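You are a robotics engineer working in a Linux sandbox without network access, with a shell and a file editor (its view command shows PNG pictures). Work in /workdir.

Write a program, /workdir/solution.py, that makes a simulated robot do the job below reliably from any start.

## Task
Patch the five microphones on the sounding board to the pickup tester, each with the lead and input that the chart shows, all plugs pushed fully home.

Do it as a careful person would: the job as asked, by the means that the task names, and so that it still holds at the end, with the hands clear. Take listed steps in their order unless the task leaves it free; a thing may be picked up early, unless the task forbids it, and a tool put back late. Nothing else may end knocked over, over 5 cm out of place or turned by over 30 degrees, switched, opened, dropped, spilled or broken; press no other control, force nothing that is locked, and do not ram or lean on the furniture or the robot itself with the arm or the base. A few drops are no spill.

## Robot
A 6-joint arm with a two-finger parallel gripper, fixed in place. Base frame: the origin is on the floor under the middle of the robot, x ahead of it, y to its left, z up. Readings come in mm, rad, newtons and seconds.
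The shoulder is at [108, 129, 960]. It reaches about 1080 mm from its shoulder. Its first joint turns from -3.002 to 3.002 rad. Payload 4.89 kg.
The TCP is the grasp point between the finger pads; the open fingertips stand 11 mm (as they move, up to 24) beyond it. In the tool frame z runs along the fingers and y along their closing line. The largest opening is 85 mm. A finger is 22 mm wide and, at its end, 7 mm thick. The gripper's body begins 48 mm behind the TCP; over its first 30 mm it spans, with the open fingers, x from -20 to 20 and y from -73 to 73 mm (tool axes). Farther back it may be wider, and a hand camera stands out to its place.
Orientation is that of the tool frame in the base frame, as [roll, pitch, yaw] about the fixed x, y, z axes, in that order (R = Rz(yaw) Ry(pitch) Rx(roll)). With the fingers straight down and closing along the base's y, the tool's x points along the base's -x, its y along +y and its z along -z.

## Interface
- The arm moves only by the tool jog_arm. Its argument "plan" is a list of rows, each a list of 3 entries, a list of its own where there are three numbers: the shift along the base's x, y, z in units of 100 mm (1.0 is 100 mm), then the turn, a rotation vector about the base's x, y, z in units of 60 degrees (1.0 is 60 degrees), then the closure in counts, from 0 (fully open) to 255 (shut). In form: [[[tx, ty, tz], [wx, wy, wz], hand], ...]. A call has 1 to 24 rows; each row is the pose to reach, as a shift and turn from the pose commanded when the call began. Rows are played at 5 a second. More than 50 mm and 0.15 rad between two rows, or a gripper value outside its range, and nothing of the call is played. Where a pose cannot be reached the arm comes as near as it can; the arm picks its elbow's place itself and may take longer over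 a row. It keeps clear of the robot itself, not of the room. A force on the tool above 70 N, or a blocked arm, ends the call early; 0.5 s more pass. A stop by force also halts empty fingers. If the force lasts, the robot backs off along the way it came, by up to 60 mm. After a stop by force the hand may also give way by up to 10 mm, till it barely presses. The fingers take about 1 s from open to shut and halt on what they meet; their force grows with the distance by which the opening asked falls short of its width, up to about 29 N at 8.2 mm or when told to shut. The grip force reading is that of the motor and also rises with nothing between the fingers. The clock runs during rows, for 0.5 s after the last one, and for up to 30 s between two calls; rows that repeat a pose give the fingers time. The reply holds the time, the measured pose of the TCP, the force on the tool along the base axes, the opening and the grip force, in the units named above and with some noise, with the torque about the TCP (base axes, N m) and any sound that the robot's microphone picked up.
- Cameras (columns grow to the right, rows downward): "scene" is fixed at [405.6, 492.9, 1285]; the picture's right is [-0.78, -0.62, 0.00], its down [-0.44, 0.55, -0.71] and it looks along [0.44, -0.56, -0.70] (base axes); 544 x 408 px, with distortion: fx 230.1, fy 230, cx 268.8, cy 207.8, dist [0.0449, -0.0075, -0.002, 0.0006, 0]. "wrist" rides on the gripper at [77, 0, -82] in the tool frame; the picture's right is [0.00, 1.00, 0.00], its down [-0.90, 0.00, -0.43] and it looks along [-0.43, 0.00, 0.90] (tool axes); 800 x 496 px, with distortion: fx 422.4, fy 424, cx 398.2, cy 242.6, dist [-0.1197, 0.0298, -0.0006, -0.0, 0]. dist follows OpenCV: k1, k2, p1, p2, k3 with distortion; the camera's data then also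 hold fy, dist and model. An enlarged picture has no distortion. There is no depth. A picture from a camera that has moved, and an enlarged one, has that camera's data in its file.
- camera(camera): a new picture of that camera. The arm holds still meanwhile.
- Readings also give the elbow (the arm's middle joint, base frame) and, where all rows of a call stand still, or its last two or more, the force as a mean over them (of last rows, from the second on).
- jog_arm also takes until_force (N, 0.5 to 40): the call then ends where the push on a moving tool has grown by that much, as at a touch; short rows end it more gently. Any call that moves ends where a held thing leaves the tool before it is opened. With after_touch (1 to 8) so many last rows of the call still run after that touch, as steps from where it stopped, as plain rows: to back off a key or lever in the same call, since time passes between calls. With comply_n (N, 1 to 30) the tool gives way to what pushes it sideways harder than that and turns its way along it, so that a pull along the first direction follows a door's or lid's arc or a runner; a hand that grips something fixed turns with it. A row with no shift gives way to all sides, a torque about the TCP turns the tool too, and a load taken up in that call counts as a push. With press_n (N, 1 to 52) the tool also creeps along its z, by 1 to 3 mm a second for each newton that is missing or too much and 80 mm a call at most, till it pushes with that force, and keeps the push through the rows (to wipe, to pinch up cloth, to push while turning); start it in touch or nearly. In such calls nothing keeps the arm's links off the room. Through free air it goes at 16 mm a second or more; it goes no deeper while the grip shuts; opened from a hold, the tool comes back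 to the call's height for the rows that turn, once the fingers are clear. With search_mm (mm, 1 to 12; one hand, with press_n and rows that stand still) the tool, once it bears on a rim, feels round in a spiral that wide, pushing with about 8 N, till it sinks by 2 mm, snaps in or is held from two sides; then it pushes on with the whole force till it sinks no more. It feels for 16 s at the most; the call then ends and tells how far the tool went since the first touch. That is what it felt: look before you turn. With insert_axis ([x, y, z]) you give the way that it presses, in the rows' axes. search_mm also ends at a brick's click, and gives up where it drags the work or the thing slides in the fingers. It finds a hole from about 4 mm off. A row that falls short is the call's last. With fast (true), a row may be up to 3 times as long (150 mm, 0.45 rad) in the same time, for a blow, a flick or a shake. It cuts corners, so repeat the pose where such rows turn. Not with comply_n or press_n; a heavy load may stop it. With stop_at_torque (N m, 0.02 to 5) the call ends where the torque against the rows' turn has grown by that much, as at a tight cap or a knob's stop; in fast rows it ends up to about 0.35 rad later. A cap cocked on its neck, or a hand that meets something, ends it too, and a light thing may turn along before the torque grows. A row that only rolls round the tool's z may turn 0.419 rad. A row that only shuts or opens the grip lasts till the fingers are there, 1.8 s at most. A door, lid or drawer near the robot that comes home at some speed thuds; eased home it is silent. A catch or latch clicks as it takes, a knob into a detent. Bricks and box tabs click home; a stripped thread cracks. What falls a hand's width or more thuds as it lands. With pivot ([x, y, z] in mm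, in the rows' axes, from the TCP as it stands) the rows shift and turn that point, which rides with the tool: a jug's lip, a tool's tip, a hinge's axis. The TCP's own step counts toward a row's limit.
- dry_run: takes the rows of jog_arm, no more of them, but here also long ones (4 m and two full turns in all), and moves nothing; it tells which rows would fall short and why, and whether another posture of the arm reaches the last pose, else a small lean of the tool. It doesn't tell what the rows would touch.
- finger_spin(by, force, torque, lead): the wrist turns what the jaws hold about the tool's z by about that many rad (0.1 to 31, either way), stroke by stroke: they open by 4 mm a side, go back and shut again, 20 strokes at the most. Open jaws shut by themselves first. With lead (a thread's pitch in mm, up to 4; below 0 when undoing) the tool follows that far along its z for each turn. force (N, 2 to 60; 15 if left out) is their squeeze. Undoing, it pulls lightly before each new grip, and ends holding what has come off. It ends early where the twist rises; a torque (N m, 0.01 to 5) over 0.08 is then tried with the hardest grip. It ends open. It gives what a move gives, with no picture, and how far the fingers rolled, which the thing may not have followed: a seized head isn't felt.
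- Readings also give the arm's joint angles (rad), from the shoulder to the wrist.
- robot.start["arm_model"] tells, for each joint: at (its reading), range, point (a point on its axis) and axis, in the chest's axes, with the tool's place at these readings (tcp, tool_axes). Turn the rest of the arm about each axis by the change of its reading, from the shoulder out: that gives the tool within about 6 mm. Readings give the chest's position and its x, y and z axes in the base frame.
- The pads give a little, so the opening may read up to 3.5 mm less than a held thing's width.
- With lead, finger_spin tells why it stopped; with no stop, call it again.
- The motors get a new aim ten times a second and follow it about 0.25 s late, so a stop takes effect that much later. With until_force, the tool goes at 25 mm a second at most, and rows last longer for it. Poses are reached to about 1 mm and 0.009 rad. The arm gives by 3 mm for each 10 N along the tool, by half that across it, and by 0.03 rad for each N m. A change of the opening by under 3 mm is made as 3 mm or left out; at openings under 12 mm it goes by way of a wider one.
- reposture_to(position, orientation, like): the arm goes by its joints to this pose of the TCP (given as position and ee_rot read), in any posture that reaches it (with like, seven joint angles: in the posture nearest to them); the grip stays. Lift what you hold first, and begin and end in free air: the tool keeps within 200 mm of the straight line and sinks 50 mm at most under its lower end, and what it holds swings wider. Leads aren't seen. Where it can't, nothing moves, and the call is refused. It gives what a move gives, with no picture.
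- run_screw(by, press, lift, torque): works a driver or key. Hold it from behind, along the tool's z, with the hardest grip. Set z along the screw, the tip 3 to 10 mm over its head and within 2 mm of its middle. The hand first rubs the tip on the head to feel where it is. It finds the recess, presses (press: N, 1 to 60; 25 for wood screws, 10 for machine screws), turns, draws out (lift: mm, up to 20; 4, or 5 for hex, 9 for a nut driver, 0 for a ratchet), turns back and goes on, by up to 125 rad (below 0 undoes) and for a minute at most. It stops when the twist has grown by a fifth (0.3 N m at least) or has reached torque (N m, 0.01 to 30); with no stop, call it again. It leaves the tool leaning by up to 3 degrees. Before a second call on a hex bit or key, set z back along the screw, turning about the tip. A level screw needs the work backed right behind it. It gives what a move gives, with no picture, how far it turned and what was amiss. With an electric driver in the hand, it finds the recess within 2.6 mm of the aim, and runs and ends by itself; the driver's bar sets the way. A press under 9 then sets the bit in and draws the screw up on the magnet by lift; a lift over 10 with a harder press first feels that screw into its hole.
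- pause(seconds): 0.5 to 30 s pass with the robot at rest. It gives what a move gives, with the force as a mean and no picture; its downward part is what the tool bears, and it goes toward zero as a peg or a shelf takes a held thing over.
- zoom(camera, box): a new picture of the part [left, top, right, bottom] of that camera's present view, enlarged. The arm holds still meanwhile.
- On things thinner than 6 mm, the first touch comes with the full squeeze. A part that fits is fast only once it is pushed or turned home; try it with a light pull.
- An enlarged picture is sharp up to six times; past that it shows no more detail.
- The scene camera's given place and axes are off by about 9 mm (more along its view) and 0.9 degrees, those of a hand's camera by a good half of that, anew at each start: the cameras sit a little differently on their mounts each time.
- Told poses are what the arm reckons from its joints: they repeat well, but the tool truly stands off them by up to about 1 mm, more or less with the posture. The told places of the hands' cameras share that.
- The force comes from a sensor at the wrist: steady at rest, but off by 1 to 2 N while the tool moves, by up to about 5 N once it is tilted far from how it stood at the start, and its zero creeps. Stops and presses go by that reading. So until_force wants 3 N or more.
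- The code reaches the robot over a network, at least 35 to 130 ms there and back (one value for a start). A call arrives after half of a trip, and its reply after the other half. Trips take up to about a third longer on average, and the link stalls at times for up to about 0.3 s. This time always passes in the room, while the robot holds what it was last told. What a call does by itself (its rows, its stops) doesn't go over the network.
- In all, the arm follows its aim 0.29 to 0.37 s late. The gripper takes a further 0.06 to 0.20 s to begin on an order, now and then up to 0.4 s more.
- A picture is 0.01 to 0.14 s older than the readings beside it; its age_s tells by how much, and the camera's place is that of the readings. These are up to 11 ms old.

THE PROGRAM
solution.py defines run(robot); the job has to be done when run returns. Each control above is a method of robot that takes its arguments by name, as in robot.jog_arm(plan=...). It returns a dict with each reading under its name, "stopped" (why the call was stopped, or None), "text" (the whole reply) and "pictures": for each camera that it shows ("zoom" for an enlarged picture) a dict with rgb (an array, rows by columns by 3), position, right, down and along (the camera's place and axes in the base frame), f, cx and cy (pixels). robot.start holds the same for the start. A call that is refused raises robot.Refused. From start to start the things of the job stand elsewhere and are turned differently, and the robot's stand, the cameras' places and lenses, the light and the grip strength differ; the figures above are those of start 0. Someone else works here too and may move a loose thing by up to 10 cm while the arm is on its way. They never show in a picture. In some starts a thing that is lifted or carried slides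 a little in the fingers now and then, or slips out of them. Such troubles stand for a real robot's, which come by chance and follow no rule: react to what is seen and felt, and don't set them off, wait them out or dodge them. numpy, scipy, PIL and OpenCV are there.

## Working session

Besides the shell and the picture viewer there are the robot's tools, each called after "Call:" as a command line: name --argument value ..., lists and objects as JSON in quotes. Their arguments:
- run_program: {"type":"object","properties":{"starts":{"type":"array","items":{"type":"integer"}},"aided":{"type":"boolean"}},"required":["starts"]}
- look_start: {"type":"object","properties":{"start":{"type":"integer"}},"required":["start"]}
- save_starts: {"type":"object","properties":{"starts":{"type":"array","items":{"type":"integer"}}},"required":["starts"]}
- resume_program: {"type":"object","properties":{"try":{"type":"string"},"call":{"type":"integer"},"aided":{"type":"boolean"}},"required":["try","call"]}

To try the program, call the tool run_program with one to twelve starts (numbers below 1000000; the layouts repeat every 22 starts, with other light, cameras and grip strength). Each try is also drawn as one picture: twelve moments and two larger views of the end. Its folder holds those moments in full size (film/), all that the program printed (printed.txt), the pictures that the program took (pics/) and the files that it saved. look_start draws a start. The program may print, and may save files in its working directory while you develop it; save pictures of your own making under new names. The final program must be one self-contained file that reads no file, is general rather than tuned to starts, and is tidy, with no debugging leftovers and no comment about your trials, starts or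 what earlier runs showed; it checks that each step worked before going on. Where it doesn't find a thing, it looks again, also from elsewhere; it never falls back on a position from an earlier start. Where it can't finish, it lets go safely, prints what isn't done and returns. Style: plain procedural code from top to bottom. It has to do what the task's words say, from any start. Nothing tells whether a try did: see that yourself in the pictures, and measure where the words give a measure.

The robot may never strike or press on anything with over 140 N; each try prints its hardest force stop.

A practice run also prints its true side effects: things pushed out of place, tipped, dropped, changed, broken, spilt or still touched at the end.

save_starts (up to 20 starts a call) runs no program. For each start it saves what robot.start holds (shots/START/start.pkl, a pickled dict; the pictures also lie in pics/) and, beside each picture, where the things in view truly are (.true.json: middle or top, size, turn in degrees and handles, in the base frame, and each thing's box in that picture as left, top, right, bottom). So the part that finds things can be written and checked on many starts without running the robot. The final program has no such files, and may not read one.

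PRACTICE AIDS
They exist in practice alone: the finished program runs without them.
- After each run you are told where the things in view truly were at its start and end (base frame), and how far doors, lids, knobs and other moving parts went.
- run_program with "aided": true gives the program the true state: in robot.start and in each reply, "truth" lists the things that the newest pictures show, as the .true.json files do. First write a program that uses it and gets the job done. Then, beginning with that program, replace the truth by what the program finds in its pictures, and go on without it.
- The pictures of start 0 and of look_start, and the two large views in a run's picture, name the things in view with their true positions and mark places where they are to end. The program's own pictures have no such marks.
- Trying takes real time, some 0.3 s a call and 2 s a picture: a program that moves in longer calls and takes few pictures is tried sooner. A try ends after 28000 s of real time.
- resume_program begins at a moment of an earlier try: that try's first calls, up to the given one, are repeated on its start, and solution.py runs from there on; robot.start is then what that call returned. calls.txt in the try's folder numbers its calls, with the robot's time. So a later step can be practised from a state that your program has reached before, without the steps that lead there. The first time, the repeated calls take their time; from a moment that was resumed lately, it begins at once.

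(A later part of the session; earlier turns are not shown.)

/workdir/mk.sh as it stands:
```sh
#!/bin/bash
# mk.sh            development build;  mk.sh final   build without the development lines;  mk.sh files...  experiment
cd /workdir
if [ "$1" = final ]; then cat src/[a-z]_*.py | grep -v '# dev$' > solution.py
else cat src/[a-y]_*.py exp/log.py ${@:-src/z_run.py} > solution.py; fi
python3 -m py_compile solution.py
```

```bash
cd /workdir && cat src/g_plan* src/h_look* src/i_act*
```

```text
# ---------------------------------------------------------- planning a grasp

def hand_outline(rig, opening):
    """Points on the outside of the gripper and its camera, in the tool frame."""
    rise = np.arange(0, 111, 3.0)
    wide, share, deep = (np.interp(rise, GRIPPER[:, 0], GRIPPER[:, i]) for i in (1, 2, 3))
    ring = [(x, y) for x in (-1, 0, 1) for y in (-1, -0.5, 0, 0.5, 1) if 1 in (abs(x), abs(y))]
    gripper = [np.column_stack([x * deep, y * (wide + share * opening / 2), FINGERTIP - rise]) for x, y in ring]
    camera = rig["mount"][0] + np.array(list(itertools.product((-25, 0, 25), (-25, 0, 25), (-25, 8))))
    return np.vstack([*gripper, camera])


def clearance(rig, points):
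    """The least distance of the points from the devices and from the plugs that stick in them."""
    distances = []
    for name, pose in rig["poses"].items():
        inward = level(pose[3])
        local = ((points - pose[:3]) @ np.column_stack([np.cross(inward, UP), inward, UP]))[:, None]
        boxes = [[(-half, front, -100), (half, 75, top)] for half, front, top in DEVICES[name]["blocks"]]
        for colour in rig["plugged"][name]:
            offset = (rig["chart"][colour][name] - 2) * DEVICES[name]["pitch"]
            boxes += [[(offset - r, -length, -100), (offset + r, 0, r)] for r, length in ((7, 32), (3, 50))]
        low, high = np.array(boxes).transpose(1, 0, 2)
        distances.append(np.linalg.norm(np.maximum(np.maximum(low - local, local - high), 0), axis=-1).min())
    return min(distances)


def hand_fits(rig, place, axes, opening, margin=2.0):
    return (clearance(rig, place + hand_outline(rig, opening) @ axes.T) >= margin
            and joints_for(rig, place, axes) is not None)


def socket_of(rig, colour, name):
    """The socket that the chart gives to that lead on that device, and the way in."""
    pose = rig["poses"][name]
    return sockets(name, pose)[rig["chart"][colour][name]], level(pose[3])


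def holding_pose(hold, tip, azimuth, roll):
    """The tool's pose that lays the held plug level along the azimuth, with its tip there."""
    middle, along = hold
    axes = tool_axes(azimuth + np.arcsin(along[1]), np.arctan2(along[2], along[0]), roll)
    return tip - axes @ (middle + BARREL * along), axes


def insertion_roll(rig, hold, colour, name, depth):
    """The least roll about the held plug with which the hand can push it in that far, or None."""
    socket, inward = socket_of(rig, colour, name)
    for roll in np.array([0, 6, -6, 12, -12, 18, -18, 24, -24]) * DEG:
        place, axes = holding_pose(hold, socket + PLUG_DEPTH * inward, azimuth_of(inward), roll)
        if all(joints_for(rig, place + shift, axes) is not None for shift in (10 * inward, 50 * (UP - inward))):
            return roll if hand_fits(rig, place + (depth - PLUG_DEPTH) * inward, axes, 20, 1.0) else None
    return None


def grasp_options(plug, clutter):
    """Ways to take a lying plug with the camera over its tip, best first. The fingertips stay above the clutter."""
    options = []
    clutter = clutter[np.linalg.norm(clutter - plug["middle"], axis=1) < 40]
    for twist, lean, roll in itertools.product((0, -8, 8, -16, 16), range(0, 41, 5), range(-20, 21, 5)):
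        if twist and lean > 20:
            continue
        opening = 20 + 0.45 * abs(twist)
        axes = tool_axes(azimuth_of(plug["along"]) + twist * DEG, lean * DEG, roll * DEG)
        along = np.array([np.cos(lean * DEG), 0, np.sin(lean * DEG)])
        sole = 11 * abs(axes[2, 0]) + (opening / 2 + 7) * abs(axes[2, 1])
        for spot in (43, 46, 49, 52):
            point = plug["middle"] + (BARREL - spot) * plug["along"]
            x, y, z = ((clutter - point) @ axes).T
            under = np.sort(z[(abs(x) < 12.5) & (abs(y) < opening / 2 + 8)])
            depth = min([(PLUG_RADIUS - sole) / -axes[2, 2], *under[2:3]]) - SOLE_GAP
            bite = np.minimum(depth + np.linspace(-11, 11, 12) * np.tan(lean * DEG), 4).clip(-2).mean()
            cost = (1.5 * max(3.5 - bite, 0) + abs(twist) / 12 + abs(lean - 10) / 25 + abs(roll) / 20
                    + abs(spot - 49 + lean / 10) / 10 + 0.5 * (spot + lean / 3 < 50))
            options.append(dict(place=point - (FINGERTIP - depth) * axes[:, 2], axes=axes, opening=opening, bite=bite, cost=cost,
                                info=(twist, lean, roll, spot),  # dev
                                hold=((FINGERTIP - depth) * UP + (spot - BARREL) * along, along)))
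    return sorted((option for option in options if option["bite"] > LEAST_BITE), key=lambda option: option["cost"])


def approach_of(axes):
    """The way up from a grasp: square to the plug, midway between the fingers."""
    across = unit(np.cross(UP, axes[:, 1]))
    return unit(np.cross(axes[:, 1], across))


def widened(rig, grasp, clutter):
    """The same grasp with the fingers as far apart as there is room for."""
    place, axes = grasp["place"], grasp["axes"]
    x, y, _ = ((clutter - place - FINGERTIP * axes[:, 2]) @ axes).T
    for opening in WIDE_OPENINGS:
        if (abs(axes[2, 1]) < 0.01 and np.sum((abs(x) < 14) & (abs(y) < opening / 2 + 9)) < 3
                and all(hand_fits(rig, place + rise * approach_of(axes), axes, opening) for rise in (0, 30, 60))):
            return dict(grasp, opening=opening)
    return grasp


def plan_grasp(rig, plug, clutter, name):
    """The best grasp of the plug that the arm reaches and from which it can be put into that device, or None."""
    for option in grasp_options(plug, clutter):
        place, axes = option["place"], option["axes"]
        if (all(hand_fits(rig, place + rise * approach_of(axes), axes, option["opening"]) for rise in (0, 60))
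                and insertion_roll(rig, option["hold"], plug["colour"], name, PART_DEPTH + 5) is not None):
            return widened(rig, option, clutter)
    return None


# ------------------------------------------------------------ finding the leads

def bench_offsets(rig, points):
    """How far points lie to the right of and behind the middle of the devices' fronts."""
    inward = level(facing(rig))
    return np.moveaxis((points - bench_point(rig, 0, 0)) @ np.column_stack([np.cross(inward, UP), inward]), -1, 0)


def seated_plug(rig, colour, name):
    socket, inward = socket_of(rig, colour, name)
    return dict(colour=colour, middle=socket + (PLUG_DEPTH - BARREL) * inward, along=inward)


def beside_devices(rig, points, margin):
    """Which points on the bench lie before or just beside the devices, at least the margin from both."""
    free = bench_offsets(rig, points)[1] < 20
    for name, pose in rig["poses"].items():
        half, front, _ = DEVICES[name]["blocks"][0]
        offsets, inward = points - pose[:3], level(pose[3])
        free &= (abs(offsets @ np.cross(inward, UP)) > half + margin) | (offsets @ inward < front - margin)
    return free


def look_at_patch(rig, middle, along, half_length, half_width):
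    """A picture of a patch of the bench, with the loose plugs and the cords that lie there."""
    points = grid(middle, along, np.cross(along, UP), half_length, half_width, 1.0)
    view = zoom_on(rig, points[::10, ::10])
    keep(rig, "patch", view=dict(view, rgb=None), patch=(middle, along, half_length, half_width))  # dev
    plugs = [plug for plug in find_plugs(view, points, beside_devices(rig, points, 0)) if plug["score"] > 0.3]
    seated = [seated_plug(rig, colour, name) for name, colours in rig["plugged"].items() for colour in colours]
    for other in seated + [seated_plug(rig, plug["colour"], name) for plug in plugs for name in DEVICES]:
        seen = on_plane(view, project(view, spine(other)[7:]), middle, UP)
        plugs = [plug for plug in plugs if cdist([plug["middle"]], seen).min() > 8 or plug["along"] @ other["along"] < 0.8]
    plugs = distinct(plugs)
    points = points - (PLUG_RADIUS - CORD_RADIUS) * UP
    return view, plugs, find_cords(view, points, beside_devices(rig, points, 4), plugs + seated)


def look_over_bench(rig, swing):
    """All loose plugs and cords, seen from high over the bench."""
    rise_to(rig, bench_point(rig, 0, 0, 150)[2])
    swing_round(rig, tool_axes(facing(rig) + swing))
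    if not any(aim_at(rig, bench_point(rig, 0, -125), tool_axes(facing(rig) + swing, 33 * DEG, roll * DEG), 470, 12 * DEG)
               for roll in (0, 6, 12, 18, 24)):
        raise Trouble("no view of the bench is in reach")
    halves = [look_at_patch(rig, bench_point(rig, right, -125, PLUG_RADIUS), level(facing(rig) - 90 * DEG), 230, 165)
              for right in (-200, 200)]
    return (distinct([plug for _, plugs, _ in halves for plug in plugs]),
            {colour: np.vstack([cords[colour] for _, _, cords in halves]) for colour in COLOURS})


def look_closely(rig, plug):
    """The plug as it lies now, seen from straight above, and the clutter around it."""
    for _ in range(3):
        if not any(aim_at(rig, plug["middle"], tool_axes(azimuth_of(plug["along"]) + twist * DEG, lean * DEG), 250, 9 * DEG)
                   for lean, twist in itertools.product((17, 27, 37, 47), (0, 15, -15, 30, -30, 60, -60))):
            raise Trouble("the plug is out of reach")
        view, plugs, cords = look_at_patch(rig, plug["middle"], plug["along"], 75, 65)
        own = [found for found in plugs if found["colour"] == plug["colour"]]
        if not own:
            break
        moved = cdist([found["middle"] for found in own], [plug["middle"]])
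        plug = own[moved.argmin()]
        if moved.min() < 25:
            plug["middle"] -= np.median(find_marks(view, plug["middle"], plug["along"], 4)[0]) * plug["along"]
            return plug, clutter_around(plug, plugs, cords)
    raise Trouble("the plug does not show where it was")


def look_at_sockets(rig, name):
    """For each lead whose plug sticks in its socket of this device, how far it is from home."""
    pose = rig["poses"][name]
    inward, middle = level(pose[3]), pose[:3] - 30 * level(pose[3])
    rise_to(rig, bench_point(rig, 0, 0, 150)[2])
    if not any(aim_at(rig, middle, tool_axes(pose[3] + twist * DEG, 17 * DEG, roll * DEG), 240, 9 * DEG)
               for twist, roll in itertools.product((0, -20), (0, 8, 16))):
        raise Trouble("no view of the sockets is in reach")
    view = zoom_on(rig, grid(middle, np.cross(inward, UP), inward, 110, 50, 10))
    keep(rig, "sockets", view=dict(view, rgb=None), name=name)  # dev
    gaps = {}
    for index, colour in enumerate(COLOURS):
        middle = seated_plug(rig, colour, name)["middle"]
        shifts, strengths = find_marks(view, middle - 10 * inward, inward, 14)
        gap = 10 + shifts[2:].mean()
        barrel = sample(view, plug_surface(view, middle - gap * inward, inward, np.arange(38, 59, 2), [-4, -2, 2, 4]))
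        log("socket", colour, name, gap, shifts, 10 * strengths, np.median(hue_fit(barrel)[..., index]))  # dev
        if strengths[2:].min() > 0.15 and np.ptp(shifts[2:]) < 1 and np.median(hue_fit(barrel)[..., index]) > 0.4:
            gaps[colour] = gap
    return gaps


# ------------------------------------------------------------ handling a plug

def in_hand(rig, hold):
    """The held plug's pose in the base frame, from its pose in the tool frame."""
    place, axes = pose_of(rig["now"])
    return dict(middle=place + axes @ hold[0], along=axes @ hold[1])


def holds_plug(rig):
    return rig["closure"] == 255 and 11 < rig["now"]["width"] < 15.5


def grip_plug(rig):
    set_opening(rig, 0)
    log("width", rig["now"]["width"])  # dev
    if not holds_plug(rig):
        raise Trouble("the fingers did not get the plug")


def measure_hold(rig, hold):
    """The plug's pose in the tool frame as the hand camera shows it, starting from the expected pose."""
    plug = in_hand(rig, hold)
    view = zoom_on(rig, grid(plug["middle"] + 8 * plug["along"], plug["along"], pose_of(rig["now"])[1][:, 1], 56, 28, 28), 495)
    keep(rig, "held", hold=hold, view=dict(view, rgb=None))  # dev
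    view = corrected(dict(view, told=rig["mount"]), rig["correction"])
    shifts, strengths = find_marks(view, *hold, 12)
    middle, along, misfit = fit_marks(view, *hold, shifts)
    log("held", shifts, 10 * strengths, "tip", middle + BARREL * along - hold[0] - BARREL * hold[1], "misfit", 10 * misfit)  # dev
    if misfit > 0.5 or strengths[0] < 0.07 or strengths[2:].min() < 0.12:
        raise Trouble("the plug does not lie straight in the fingers")
    return middle, along


def lower_to(rig, place, axes):
    """Come down on a pose by the bench, slowly at the end; gives how far above it the fingers were held up."""
    up = approach_of(axes)
    move(rig, place + 50 * up, axes, rest=0)
    move(rig, place + 16 * up, axes, rest=2, until_force=8)
    for force in (4, 6):
        feel(rig, place - pose_of(rig["now"])[0], force, 1.0)
        short = (pose_of(rig["now"])[0] - place) @ up
        log("down", short, rig["now"]["ft_force"])  # dev
        if short < 1.5:
            break
    return short


def take(rig, plug, grasp):
    """Close the fingers on a lying plug; gives its pose in the tool frame."""
    set_opening(rig, grasp["opening"])
    move(rig, grasp["place"] + 110 * approach_of(grasp["axes"]), grasp["axes"], rest=0)
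    if lower_to(rig, grasp["place"], grasp["axes"]) > 6:
        raise Trouble("something lies in the way of the fingers")
    grip_plug(rig)
    place, axes = pose_of(rig["now"])
    return ((plug["middle"] - place) @ axes) * [1, 0, 1], grasp["hold"][1]


def aim_plug(rig, hold, colour, name, before, right=0.0, above=0.0, rest=0):
    """Bring the held plug in line with its socket, the tip that far before, right of and above it."""
    socket, inward = socket_of(rig, colour, name)
    roll = insertion_roll(rig, hold, colour, name, PART_DEPTH)
    if roll is None:
        raise Trouble("the plug cannot be put in as it lies in the fingers")
    tip = socket - before * inward + right * np.cross(inward, UP) + above * UP
    move(rig, *holding_pose(hold, tip, azimuth_of(inward), roll), rest=rest, until_force=15)


def back_off(rig, point, distance, rise=0):
    """Move away from the devices until a point that rides with the hand is that far before them."""
    too_near = bench_offsets(rig, point)[1] + distance
    if too_near > 0:
        move(rig, pose_of(rig["now"])[0] - too_near * level(facing(rig)) + rise * UP, rest=0, until_force=25)


def carry(rig, hold, colour, name):
    """Lift the held plug, keeping its tip clear of the devices, and bring it before its socket."""
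    back_off(rig, spine(in_hand(rig, hold))[0], 12, 3)
    place, axes = pose_of(rig["now"])
    move(rig, place + 55 * approach_of(axes), rest=0, until_force=15)
    back_off(rig, pose_of(rig["now"])[0], 80)
    aim_plug(rig, hold, colour, name, 30, above=20)
    aim_plug(rig, hold, colour, name, 12, rest=3)


def depth_in(rig, hold, colour, name):
    socket, inward = socket_of(rig, colour, name)
    plug = in_hand(rig, hold)
    return (plug["middle"] + BARREL * plug["along"] - socket) @ inward


def advance(rig, way, distance):
    """Go on that far from the commanded pose, whatever is met; gives the force that then pushes back."""
    count = int(abs(distance) / 1.5) + 1
    shares = np.append(np.arange(1, count + 1) / count, np.ones(3))
    return -way @ jog(rig, [(way * distance * share, np.zeros(3)) for share in shares])["ft_force"]


def enter(rig, hold, colour, name):
    """Put the tip of the held plug into its socket; gives its pose in the tool frame."""
    inward = socket_of(rig, colour, name)[1]
    for right, above in AIMS:
        if not holds_plug(rig):
            raise Trouble("the plug has slipped out of the fingers")
        hold = measure_hold(rig, hold)
        aim_plug(rig, hold, colour, name, 4, right, above, rest=2)
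        force = advance(rig, inward, 10)
        log("enter", right, above, depth_in(rig, hold, colour, name), force)  # dev
        if depth_in(rig, hold, colour, name) > 2 and force < 12:
            return hold
        advance(rig, inward, -18)
    raise Trouble("the plug does not go into its socket")


def press_home(rig, hold, colour, name):
    """Push the entered plug on until it bears firmly on its stop, then ease off; True if it was felt to."""
    inward = socket_of(rig, colour, name)[1]
    depth, force, firm = depth_in(rig, hold, colour, name), 0, 24
    for _ in range(10):
        force = advance(rig, inward, np.clip(PLUG_DEPTH - depth, 3, 12 if force < 20 else 4))
        depth = depth_in(rig, hold, colour, name)
        firm = 16 if "snap" in rig["now"]["text"] else firm
        log("  push", depth, force, "snap" * ("snap" in rig["now"]["text"]))  # dev
        if force > (firm if depth > PLUG_DEPTH - 1.5 else 38) or depth > PLUG_DEPTH + 2.5:
            break
    advance(rig, inward, -max(force, 0) / 2.6)
    return force > firm and abs(depth - PLUG_DEPTH) < 2


def let_go(rig):
    """Open the fingers a little and draw them off upwards."""
    set_opening(rig, max(23, rig["now"]["width"] + 4))
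    place, axes = pose_of(rig["now"])
    move(rig, place + 50 * approach_of(axes), rest=0)


def put_back(rig, grasp):
    """Lay the plug, if it is still held, down where it was taken, and let go."""
    place, _ = pose_of(rig["now"])
    try:
        if holds_plug(rig) and place[2] > grasp["place"][2] + 15:
            back_off(rig, place, 85)
            rise_to(rig, grasp["place"][2] + 55)
            move(rig, grasp["place"] + 55 * approach_of(grasp["axes"]), grasp["axes"], rest=0, until_force=15)
            lower_to(rig, grasp["place"], grasp["axes"])
    finally:
        let_go(rig)


def press_again(rig, colour, name, gap):
    """Take hold of a plug that stands out of its socket by the gap, and push it home."""
    socket, inward = socket_of(rig, colour, name)
    hold = (np.array([3, 0, FINGERTIP - 4]), np.array([np.cos(10 * DEG), 0, np.sin(10 * DEG)]))
    roll = insertion_roll(rig, hold, colour, name, PLUG_DEPTH) or 0.0
    place, axes = holding_pose(hold, socket + (PLUG_DEPTH - gap) * inward, azimuth_of(inward), roll)
    set_opening(rig, 23)
    move(rig, place + 100 * approach_of(axes), axes, rest=0)
    try:
        lower_to(rig, place, axes)
        grip_plug(rig)
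        press_home(rig, hold, colour, name)
    finally:
        let_go(rig)


def check_device(rig, name):
    """See which plugs stick in this device, and push again those that stand out; True if none did."""
    gaps = look_at_sockets(rig, name)
    rig["plugged"][name] = list(gaps)
    proud = {colour: gap for colour, gap in gaps.items() if gap > 1.2}
    for colour, gap in proud.items():
        print("the %s plug stands %.1f mm out of the %s" % (colour, gap, name))
        press_again(rig, colour, name, gap)
    return not proud


def plug_in(rig, plug, name):
    """Take a loose plug and push it home in its socket of that device; False if it cannot be taken where it lies."""
    colour = plug["colour"]
    plug, clutter = look_closely(rig, plug)
    grasp = plan_grasp(rig, plug, clutter, name)
    if grasp is None:
        return False
    log("grasp", grasp["info"], grasp["opening"], grasp["bite"])  # dev
    try:
        hold = take(rig, plug, grasp)
        carry(rig, hold, colour, name)
        hold = enter(rig, hold, colour, name)
    except Trouble:
        put_back(rig, grasp)
        raise
    rig["plugged"][name].append(colour)
    if insertion_roll(rig, hold, colour, name, PLUG_DEPTH) is None:
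        advance(rig, socket_of(rig, colour, name)[1], PART_DEPTH - depth_in(rig, hold, colour, name))
        home = False
    else:
        home = press_home(rig, hold, colour, name)
    let_go(rig)
    if not home:
        check_device(rig, name)
    if colour not in rig["plugged"][name]:
        raise Trouble("the plug has not stayed in its socket")
    return True
```

```bash
cd /workdir && cat src/j_tug* src/z_run* exp/log.py
```

```text
# ------------------------------------------------- drawing a plug into the open

def trace_cord(points):
    """The centre line of the longest run through the points of a cord, in steps of 1 mm."""
    if len(points) < 100:
        return np.zeros((0, 3))
    knots = points[np.unique(points[:, :2] // 3, axis=0, return_index=True)[1]]
    near = cdist(knots, points) < 4.5
    knots = near @ points / near.sum(axis=1, keepdims=True)
    steps = cdist(knots, knots)
    lengths, before = dijkstra(np.where(steps < 50, steps + 0.02 * steps ** 2, 0), return_predecessors=True)
    first, last = np.unravel_index(np.argmax(np.nan_to_num(lengths, posinf=0)), lengths.shape)
    path = [last]
    while path[-1] != first:
        path.append(before[first, path[-1]])
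    run = np.append(0, np.cumsum(steps[path[:-1], path[1:]]))
    path = np.column_stack([np.interp(np.arange(run[-1] + 1), run, values) for values in knots[path].T])
    return ndimage.uniform_filter1d(path, 9, axis=0, mode="nearest")


def covered_leads(colours, plugs, cords):
    """Those of these leads across which another of them lies: the upper one shows on the lower one's centre line."""
    lines, shown = {}, {}
    for colour in colours:
        spines = [np.linspace(*spine(plug)[[0, -1]], 70) for plug in plugs if plug["colour"] == colour]
        lines[colour], shown[colour] = (np.vstack([part, *spines])[:, :2] for part in (trace_cord(cords[colour]), cords[colour]))
    hides = {(upper, lower): np.sum(cdist(shown[upper], lines[lower]).min(axis=1, initial=9) < 1.5)
             for upper, lower in itertools.permutations(colours, 2)}
    log("hides", {k: int(v) for k, v in hides.items() if v})  # dev
    return {lower for upper, lower in hides if hides[upper, lower] > hides[lower, upper] + 1}


def dragged(plug, pinch, goal):
    """Where a plug comes to lie when its cord is lifted at the pinch and then drawn to the goal."""
    tail, along = plug["middle"] + (BARREL - PLUG_LENGTH) * plug["along"], plug["along"]
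    slack = np.linalg.norm(tail - pinch)
    for point in np.linspace(np.append(pinch[:2], goal[2]), goal, 12):
        way = (point - tail) * [1, 1, 0]
        excess = np.linalg.norm(way) - np.sqrt(max(slack ** 2 - (point[2] - tail[2]) ** 2, 1))
        if excess > 0:
            tail, along = tail + excess * unit(way), unit(40 * along - excess * unit(way))
    return dict(middle=tail + (PLUG_LENGTH - BARREL) * along, along=along)


def room_for(rig, plug, clutter):
    """How much room the fingers have at a plug's barrel, up to what is plenty."""
    top = spine(plug)[7:15] + PLUG_RADIUS * UP
    right, inward = bench_offsets(rig, top)
    return min(-inward.max() - 35, inward.min() + WORK_DEPTH - 45, WORK_WIDTH - 25 - abs(right).max(),
               cdist(top, clutter).min(initial=99) - 5, 15)


def in_work_area(rig, point):
    right, inward = bench_offsets(rig, point)
    return abs(right) < WORK_WIDTH and inward > -WORK_DEPTH


def pinch_options(rig, path, cord, clutter):
    """Poses for pinching a cord, with their drawback: the freest spots near the path's start come first."""
    spots = []
    for index in range(8, min(len(path) - 8, 270), 4):
        point, along = path[index], unit(path[index + 8] - path[index - 8])
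        if in_work_area(rig, point) and np.sum(np.linalg.norm(cord - point, axis=1) < 10) >= 25:
            offsets = (np.vstack([clutter, cord]) - point) @ np.column_stack([along, np.cross(along, UP)])
            offsets[len(clutter):][abs(offsets[len(clutter):, 1]) < 5] = 99
            crowd = np.sum(np.all(abs(offsets) < [13, CORD_OPENING / 2 + 9], axis=1))
            spots.append((10 * (crowd > 2) + crowd / 8 + index / 35, index, along))
    taken = list(rig["pinched"])
    for drawback, index, along in sorted(spots, key=lambda spot: spot[0]):
        if any(np.linalg.norm(path[index] - point) < 11 for point in taken):
            continue
        for lean, twist, way in itertools.product((0, 15, 30), (0, 12, -12, 24, -24), (along, -along)):
            axes = tool_axes(azimuth_of(way) + twist * DEG, lean * DEG)
            place = path[index] + (SOLE_GAP - CORD_RADIUS) * UP - axes @ [-11 * bool(lean), 0, FINGERTIP]
            if all(hand_fits(rig, place + rise * UP, axes, CORD_OPENING) for rise in (0, 30, 60)):
                taken.append(path[index])
                yield index, place, axes, drawback
                break


def loose_run(rig, plug, name, path, fixed):
    """The cord's path from the end that is to go to the device, the cord not seen there, and the plug, seen or not."""
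    ends = path[[0, -1]]
    if plug:
        nearness = -cdist(ends, [plug["middle"]])
    else:
        nearness = cdist(ends, fixed) if fixed else -cdist(ends, [rig["poses"][name][:3]])
    path = path[::-1] if nearness.argmax() else path
    if plug:
        return path, np.linalg.norm(spine(plug)[-1] - path[0]), plug
    along, unseen = unit(path[0] - path[20]), np.clip(CORD_LENGTH - len(path) + 20, 0, 220)
    return path, unseen, dict(middle=path[0] + (unseen + PLUG_LENGTH - BARREL) * along, along=along)


def plan_tug(rig, plug, colour, name, plugs, cords):
    """Where to pinch a lead and how far to draw it so that its plug for that device comes to lie free."""
    path = trace_cord(cords[colour])
    if len(path) < 40:
        raise Trouble("the %s lead is not in view" % colour)
    fixed = [spine(seated_plug(rig, colour, other))[-1] for other in DEVICES if colour in rig["plugged"][other]]
    path, unseen, plug = loose_run(rig, plug, name, path, fixed)
    clutter = clutter_around(plug, plugs, {other: cords[other] for other in COLOURS if other != colour})
    hanging = clutter[bench_offsets(rig, clutter)[1] > -SHADOW, :2]
    others_loose = any(other["colour"] != colour for other in plugs)
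    tugs = []
    for run, place, axes, drawback in itertools.islice(pinch_options(rig, path, cords[colour], clutter), 7):
        point = path[run]
        tether = max([CORD_LENGTH - unseen - run, *(np.linalg.norm(point - end) for end in fixed)])
        outermost = min(bench_offsets(rig, point)[1], -170 if others_loose else -215)
        for azimuth, length, lift in itertools.product(range(0, 360, 15), (40, 65, 90, 120, 160, 200), (20, 70, 130)):
            goal = point + length * level(azimuth * DEG) + lift * UP
            spare = min((tether - np.linalg.norm(goal - end) for end in fixed), default=0)
            least_lift = 70 if cdist(np.linspace(point, goal, 12)[1:, :2], hanging).min(initial=99) < 15 else 20
            if (spare >= 0 and least_lift <= lift <= max(least_lift, 0.75 * (unseen + run)) and in_work_area(rig, goal)
                    and outermost < bench_offsets(rig, goal)[1] < -60):
                worth = room_for(rig, dragged(plug, point, goal), clutter) - (length + lift + spare / 2) / 35 - drawback
                tugs.append((worth, point, place, axes, goal - point))
    for worth, point, place, axes, shift in sorted(tugs, key=lambda entry: -entry[0]):
        if all(hand_fits(rig, place + shift * [share, share, 1], axes, 23) for share in (0, 0.3, 0.6, 1)):
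            log("tug", bench_offsets(rig, point), bench_offsets(rig, point + shift), shift[2], worth)  # dev
            rig["pinched"].append(point)
            return place, axes, shift
    raise Trouble("the %s lead cannot be taken anywhere" % colour)


def come_clear(rig):
    """Rise well above the cords. If one has caught on the hand, work the fingers until it drops off."""
    for opening in (60, CORD_OPENING, FULL_OPENING, CORD_OPENING):
        rise = bench_point(rig, 0, 0, 280)[2] - pose_of(rig["now"])[0][2]
        if not feel(rig, rise * UP, 12, 20):
            return
        log("caught", rise)  # dev
        feel(rig, -40 * UP, 12, 20)
        set_opening(rig, opening)


def tug(rig, place, axes, shift):
    """Pinch a cord, lift it, draw it along as far as it comes easily, and lay it down."""
    set_opening(rig, CORD_OPENING)
    move(rig, place + 110 * UP, axes, rest=0)
    try:
        if lower_to(rig, place, axes) > 6 or set_opening(rig, 0) < 1:
            raise Trouble("the fingers did not get the cord")
        for leg in (shift[2] * UP, shift - shift[2] * UP):
            if feel(rig, leg, 6, 10):
                feel(rig, -15 * unit(leg), 15, 5)
            log("drawn", rig["now"]["width"], pose_of(rig["now"])[0] - place, rig["now"]["ft_force"])  # dev
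        feel(rig, min(place[2] + 8 - pose_of(rig["now"])[0][2], -1) * UP, 4, 2.0)
    finally:
        set_opening(rig, 23)
        come_clear(rig)


# -------------------------------------------------------------------- the job

def open_ends(rig):
    """The leads and devices that are not yet joined."""
    return [(colour, name) for colour in COLOURS for name in DEVICES if colour not in rig["plugged"][name]]


def depth_on_bench(rig, plug):
    return -bench_offsets(rig, plug["middle"])[1]


def next_lead(rig, plugs, cords, tries):
    """A lead that is begun; else an uncovered one, from the devices outwards, but one at the bench's edge early.

    A lead that gives much trouble waits.
    """
    ends = collections.Counter(colour for colour, _ in open_ends(rig))
    covered = covered_leads(ends, plugs, cords)

    def rank(colour):
        depths = [depth_on_bench(rig, plug) for plug in plugs if plug["colour"] == colour]
        depth = np.mean(depths or [np.inf])
        urgent = depth < SHADOW or max(depths, default=0) > BRINK
        return tries[colour] // LEAD_TRIES, ends[colour], colour in covered, not urgent, depth

    return min(ends, key=rank)


def share_out(rig, colour, plugs, cord):
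    """Each open device of a lead with the plug that is to go there, if it is seen.

    An end at the bench's edge is first, else the one that draws the lead out.
    """
    names = [name for other, name in open_ends(rig) if other == colour]
    own = [plug for plug in plugs if plug["colour"] == colour][:len(names)]
    if len(names) == 1 or not own:
        return [(name, own[0] if own else None) for name in names]
    places = [plug["middle"] for plug in own]
    if len(own) == 1:
        own.append(None)
        places.append(cord.mean(axis=0) if len(cord) else bench_point(rig, 0, 0))
    distances = cdist([socket_of(rig, colour, name)[0] for name in names], places)
    order = linear_sum_assignment(distances ** 2)[1]
    ends = [(names[i], own[order[i]]) for i in np.argsort(-distances[[0, 1], order[::-1]])]
    return sorted(ends, key=lambda end: -max(depth_on_bench(rig, end[1]) if end[1] else 0, BRINK))


def check_sockets(rig):
    """True if all ten plugs are seen to be home."""
    return all([check_device(rig, name) for name in DEVICES]) and not open_ends(rig)


def patch_next(rig, tries):
    """Look over the bench, then put in the next plug, or draw it into the open if it cannot be taken."""
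    plugs, cords = look_over_bench(rig, 0)
    colour = next_lead(rig, plugs, cords, tries)
    tries[colour] += 1
    for swing in SWINGS:
        if not any(plug["colour"] == colour for plug in plugs):
            plugs = distinct(plugs + look_over_bench(rig, swing * DEG)[0])
    log("seen", *["%s(%.0f,%.0f)" % (p["colour"][0], *bench_offsets(rig, p["middle"])) for p in plugs])  # dev
    name, plug = min(share_out(rig, colour, plugs, cords[colour]),
                     key=lambda end: (end[1] is None, tries[colour, end[0]] >= PLUG_TRIES))
    log("==", colour, name, tries[colour, name], rig["now"]["time"])  # dev
    tries[colour, name] += 1
    if tries[colour, name] > PLUG_TRIES:
        tries[colour, name] = 0
        tug(rig, *plan_tug(rig, plug, colour, name, plugs, cords))
        tries[colour] -= 1
        for device in DEVICES:
            tries[colour, device] = 0
    elif plug is None:
        check_sockets(rig)
        tries[colour, name] = PLUG_TRIES
    elif plug_in(rig, plug, name):
        print("%s lead is in the %s" % (colour, name))
        tries.clear()
    else:
        tries[colour, name] = PLUG_TRIES


def patch_all(rig):
    """True once all ten plugs are seen to be home."""
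    tries = collections.Counter()
    for _ in range(ALL_TRIES):
        try:
            if not open_ends(rig):
                if check_sockets(rig):
                    return True
            elif all(tries[colour] >= 2 * LEAD_TRIES for colour, _ in open_ends(rig)):
                break
            else:
                patch_next(rig, tries)
        except Trouble as trouble:
            print("trying again:", trouble)
            log("TROUBLE", str(trouble))  # dev
    return False


def run(robot):
    rig = start_rig(robot)
    done = False
    try:
        for _ in range(2):
            search_devices(rig)
            if survey_sockets(rig):
                break
        else:
            raise Trouble("the sockets could not be measured")
        rig["chart"] = read_chart(rig)
        done = patch_all(rig)
        rise_to(rig, bench_point(rig, 0, 0, 250)[2])
    except (Trouble, robot.Refused) as trouble:
        print("cannot go on:", trouble)
        set_opening(rig, 30)
        jog(rig, [(40 * step * UP, np.zeros(3)) for step in (1, 2, 3)])
    if done:
        print("all five microphones are patched")
    else:
        print("not done:", ", ".join("%s lead to the %s" % end for end in open_ends(rig)) or "the last check of the plugs")
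def log(*a):
    print(*[np.round(np.array(x, float), 1).tolist() if isinstance(x, (np.ndarray, list, float, np.floating)) else x for x in a], file=LOGF, flush=True)
LOGF = open('log.txt', 'w')
def keep(rig, tag, **k):
    import pickle
    r = {a: b for a, b in rig['now'].items() if a != 'pictures'}
    with open('keep.pkl', 'ab') as f: pickle.dump(dict(k, tag=tag, now=r, **{x: rig.get(x) for x in ('poses', 'correction', 'mount', 'chart')}, plugged={a: list(b) for a, b in rig['plugged'].items()}), f)
_start_rig = start_rig
def start_rig(robot):
    rig = _start_rig(robot); keep(rig, 'start', start=robot.start); return rig
```

Call:
resume_program --try "022_start15" --call 211

```text
start 15: the program ran to its end; ended at 816 s after 195 calls; force stops 0; side effects: none; picture: runs/024_start15/film.png
truly, at the start (base frame, mm): red patch lead middle [584.0, 470.0, 743.0]; red jack plug middle [417.0, 302.0, 747.0], turned -49.0 degrees; red jack plug middle [752.0, 636.0, 747.0], turned -49.0 degrees; white patch lead middle [656.0, 407.0, 743.0]; white jack plug middle [489.0, 239.0, 747.0], turned -49.0 degrees; white jack plug middle [824.0, 573.0, 747.0], turned -49.0 degrees; green patch lead middle [545.0, 533.0, 743.0]; green jack plug middle [379.0, 364.0, 747.0], turned -49.0 degrees; green jack plug middle [712.0, 700.0, 747.0], turned -48.0 degrees; yellow patch lead middle [623.0, 453.0, 743.0]; yellow jack plug middle [461.0, 280.0, 747.0], turned -47.0 degrees; yellow jack plug middle [785.0, 625.0, 747.0], turned -47.0 degrees; blue patch lead middle [558.0, 496.0, 743.0]; blue jack plug middle [391.0, 328.0, 747.0], turned -49.0 degrees; blue jack plug middle [726.0, 662.0, 747.0], turned -49.0 degrees
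truly, at the end (base frame, mm): red patch lead middle [507.0, 465.0, 760.0]; red jack plug middle [328.0, 410.0, 786.0], turned -145.0 degrees; red jack plug middle [553.0, 635.0, 786.0], turned 44.0 degrees; white patch lead middle [518.0, 496.0, 777.0]; white jack plug middle [360.0, 441.0, 786.0], turned -153.0 degrees; white jack plug middle [525.0, 606.0, 786.0], turned 45.0 degrees; green patch lead middle [562.0, 546.0, 764.0]; green jack plug middle [391.0, 472.0, 786.0], turned 46.0 degrees; green jack plug middle [638.0, 720.0, 786.0], turned -133.0 degrees; yellow patch lead middle [559.0, 543.0, 778.0]; yellow jack plug middle [422.0, 503.0, 786.0], turned -135.0 degrees; yellow jack plug middle [581.0, 663.0, 786.0], turned 44.0 degrees; blue patch lead middle [582.0, 523.0, 763.0]; blue jack plug middle [453.0, 534.0, 786.0], turned 45.0 degrees; blue jack plug middle [610.0, 691.0, 786.0], turned 36.0 degrees; piezo ring middle [784.0, 821.0, 747.0], turned 45.0 degrees
the yellow plug stands 11.9 mm out of the tester
yellow lead is in the tester
the yellow plug stands 12.3 mm out of the board
yellow lead is in the board
the white plug stands 12.1 mm out of the board
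white lead is in the board
the white plug stands 12.4 mm out of the tester
white lead is in the tester
True []
```

```bash
cd /workdir && ./mk.sh && wc -l solution.py
```

```text
1424 solution.py
```

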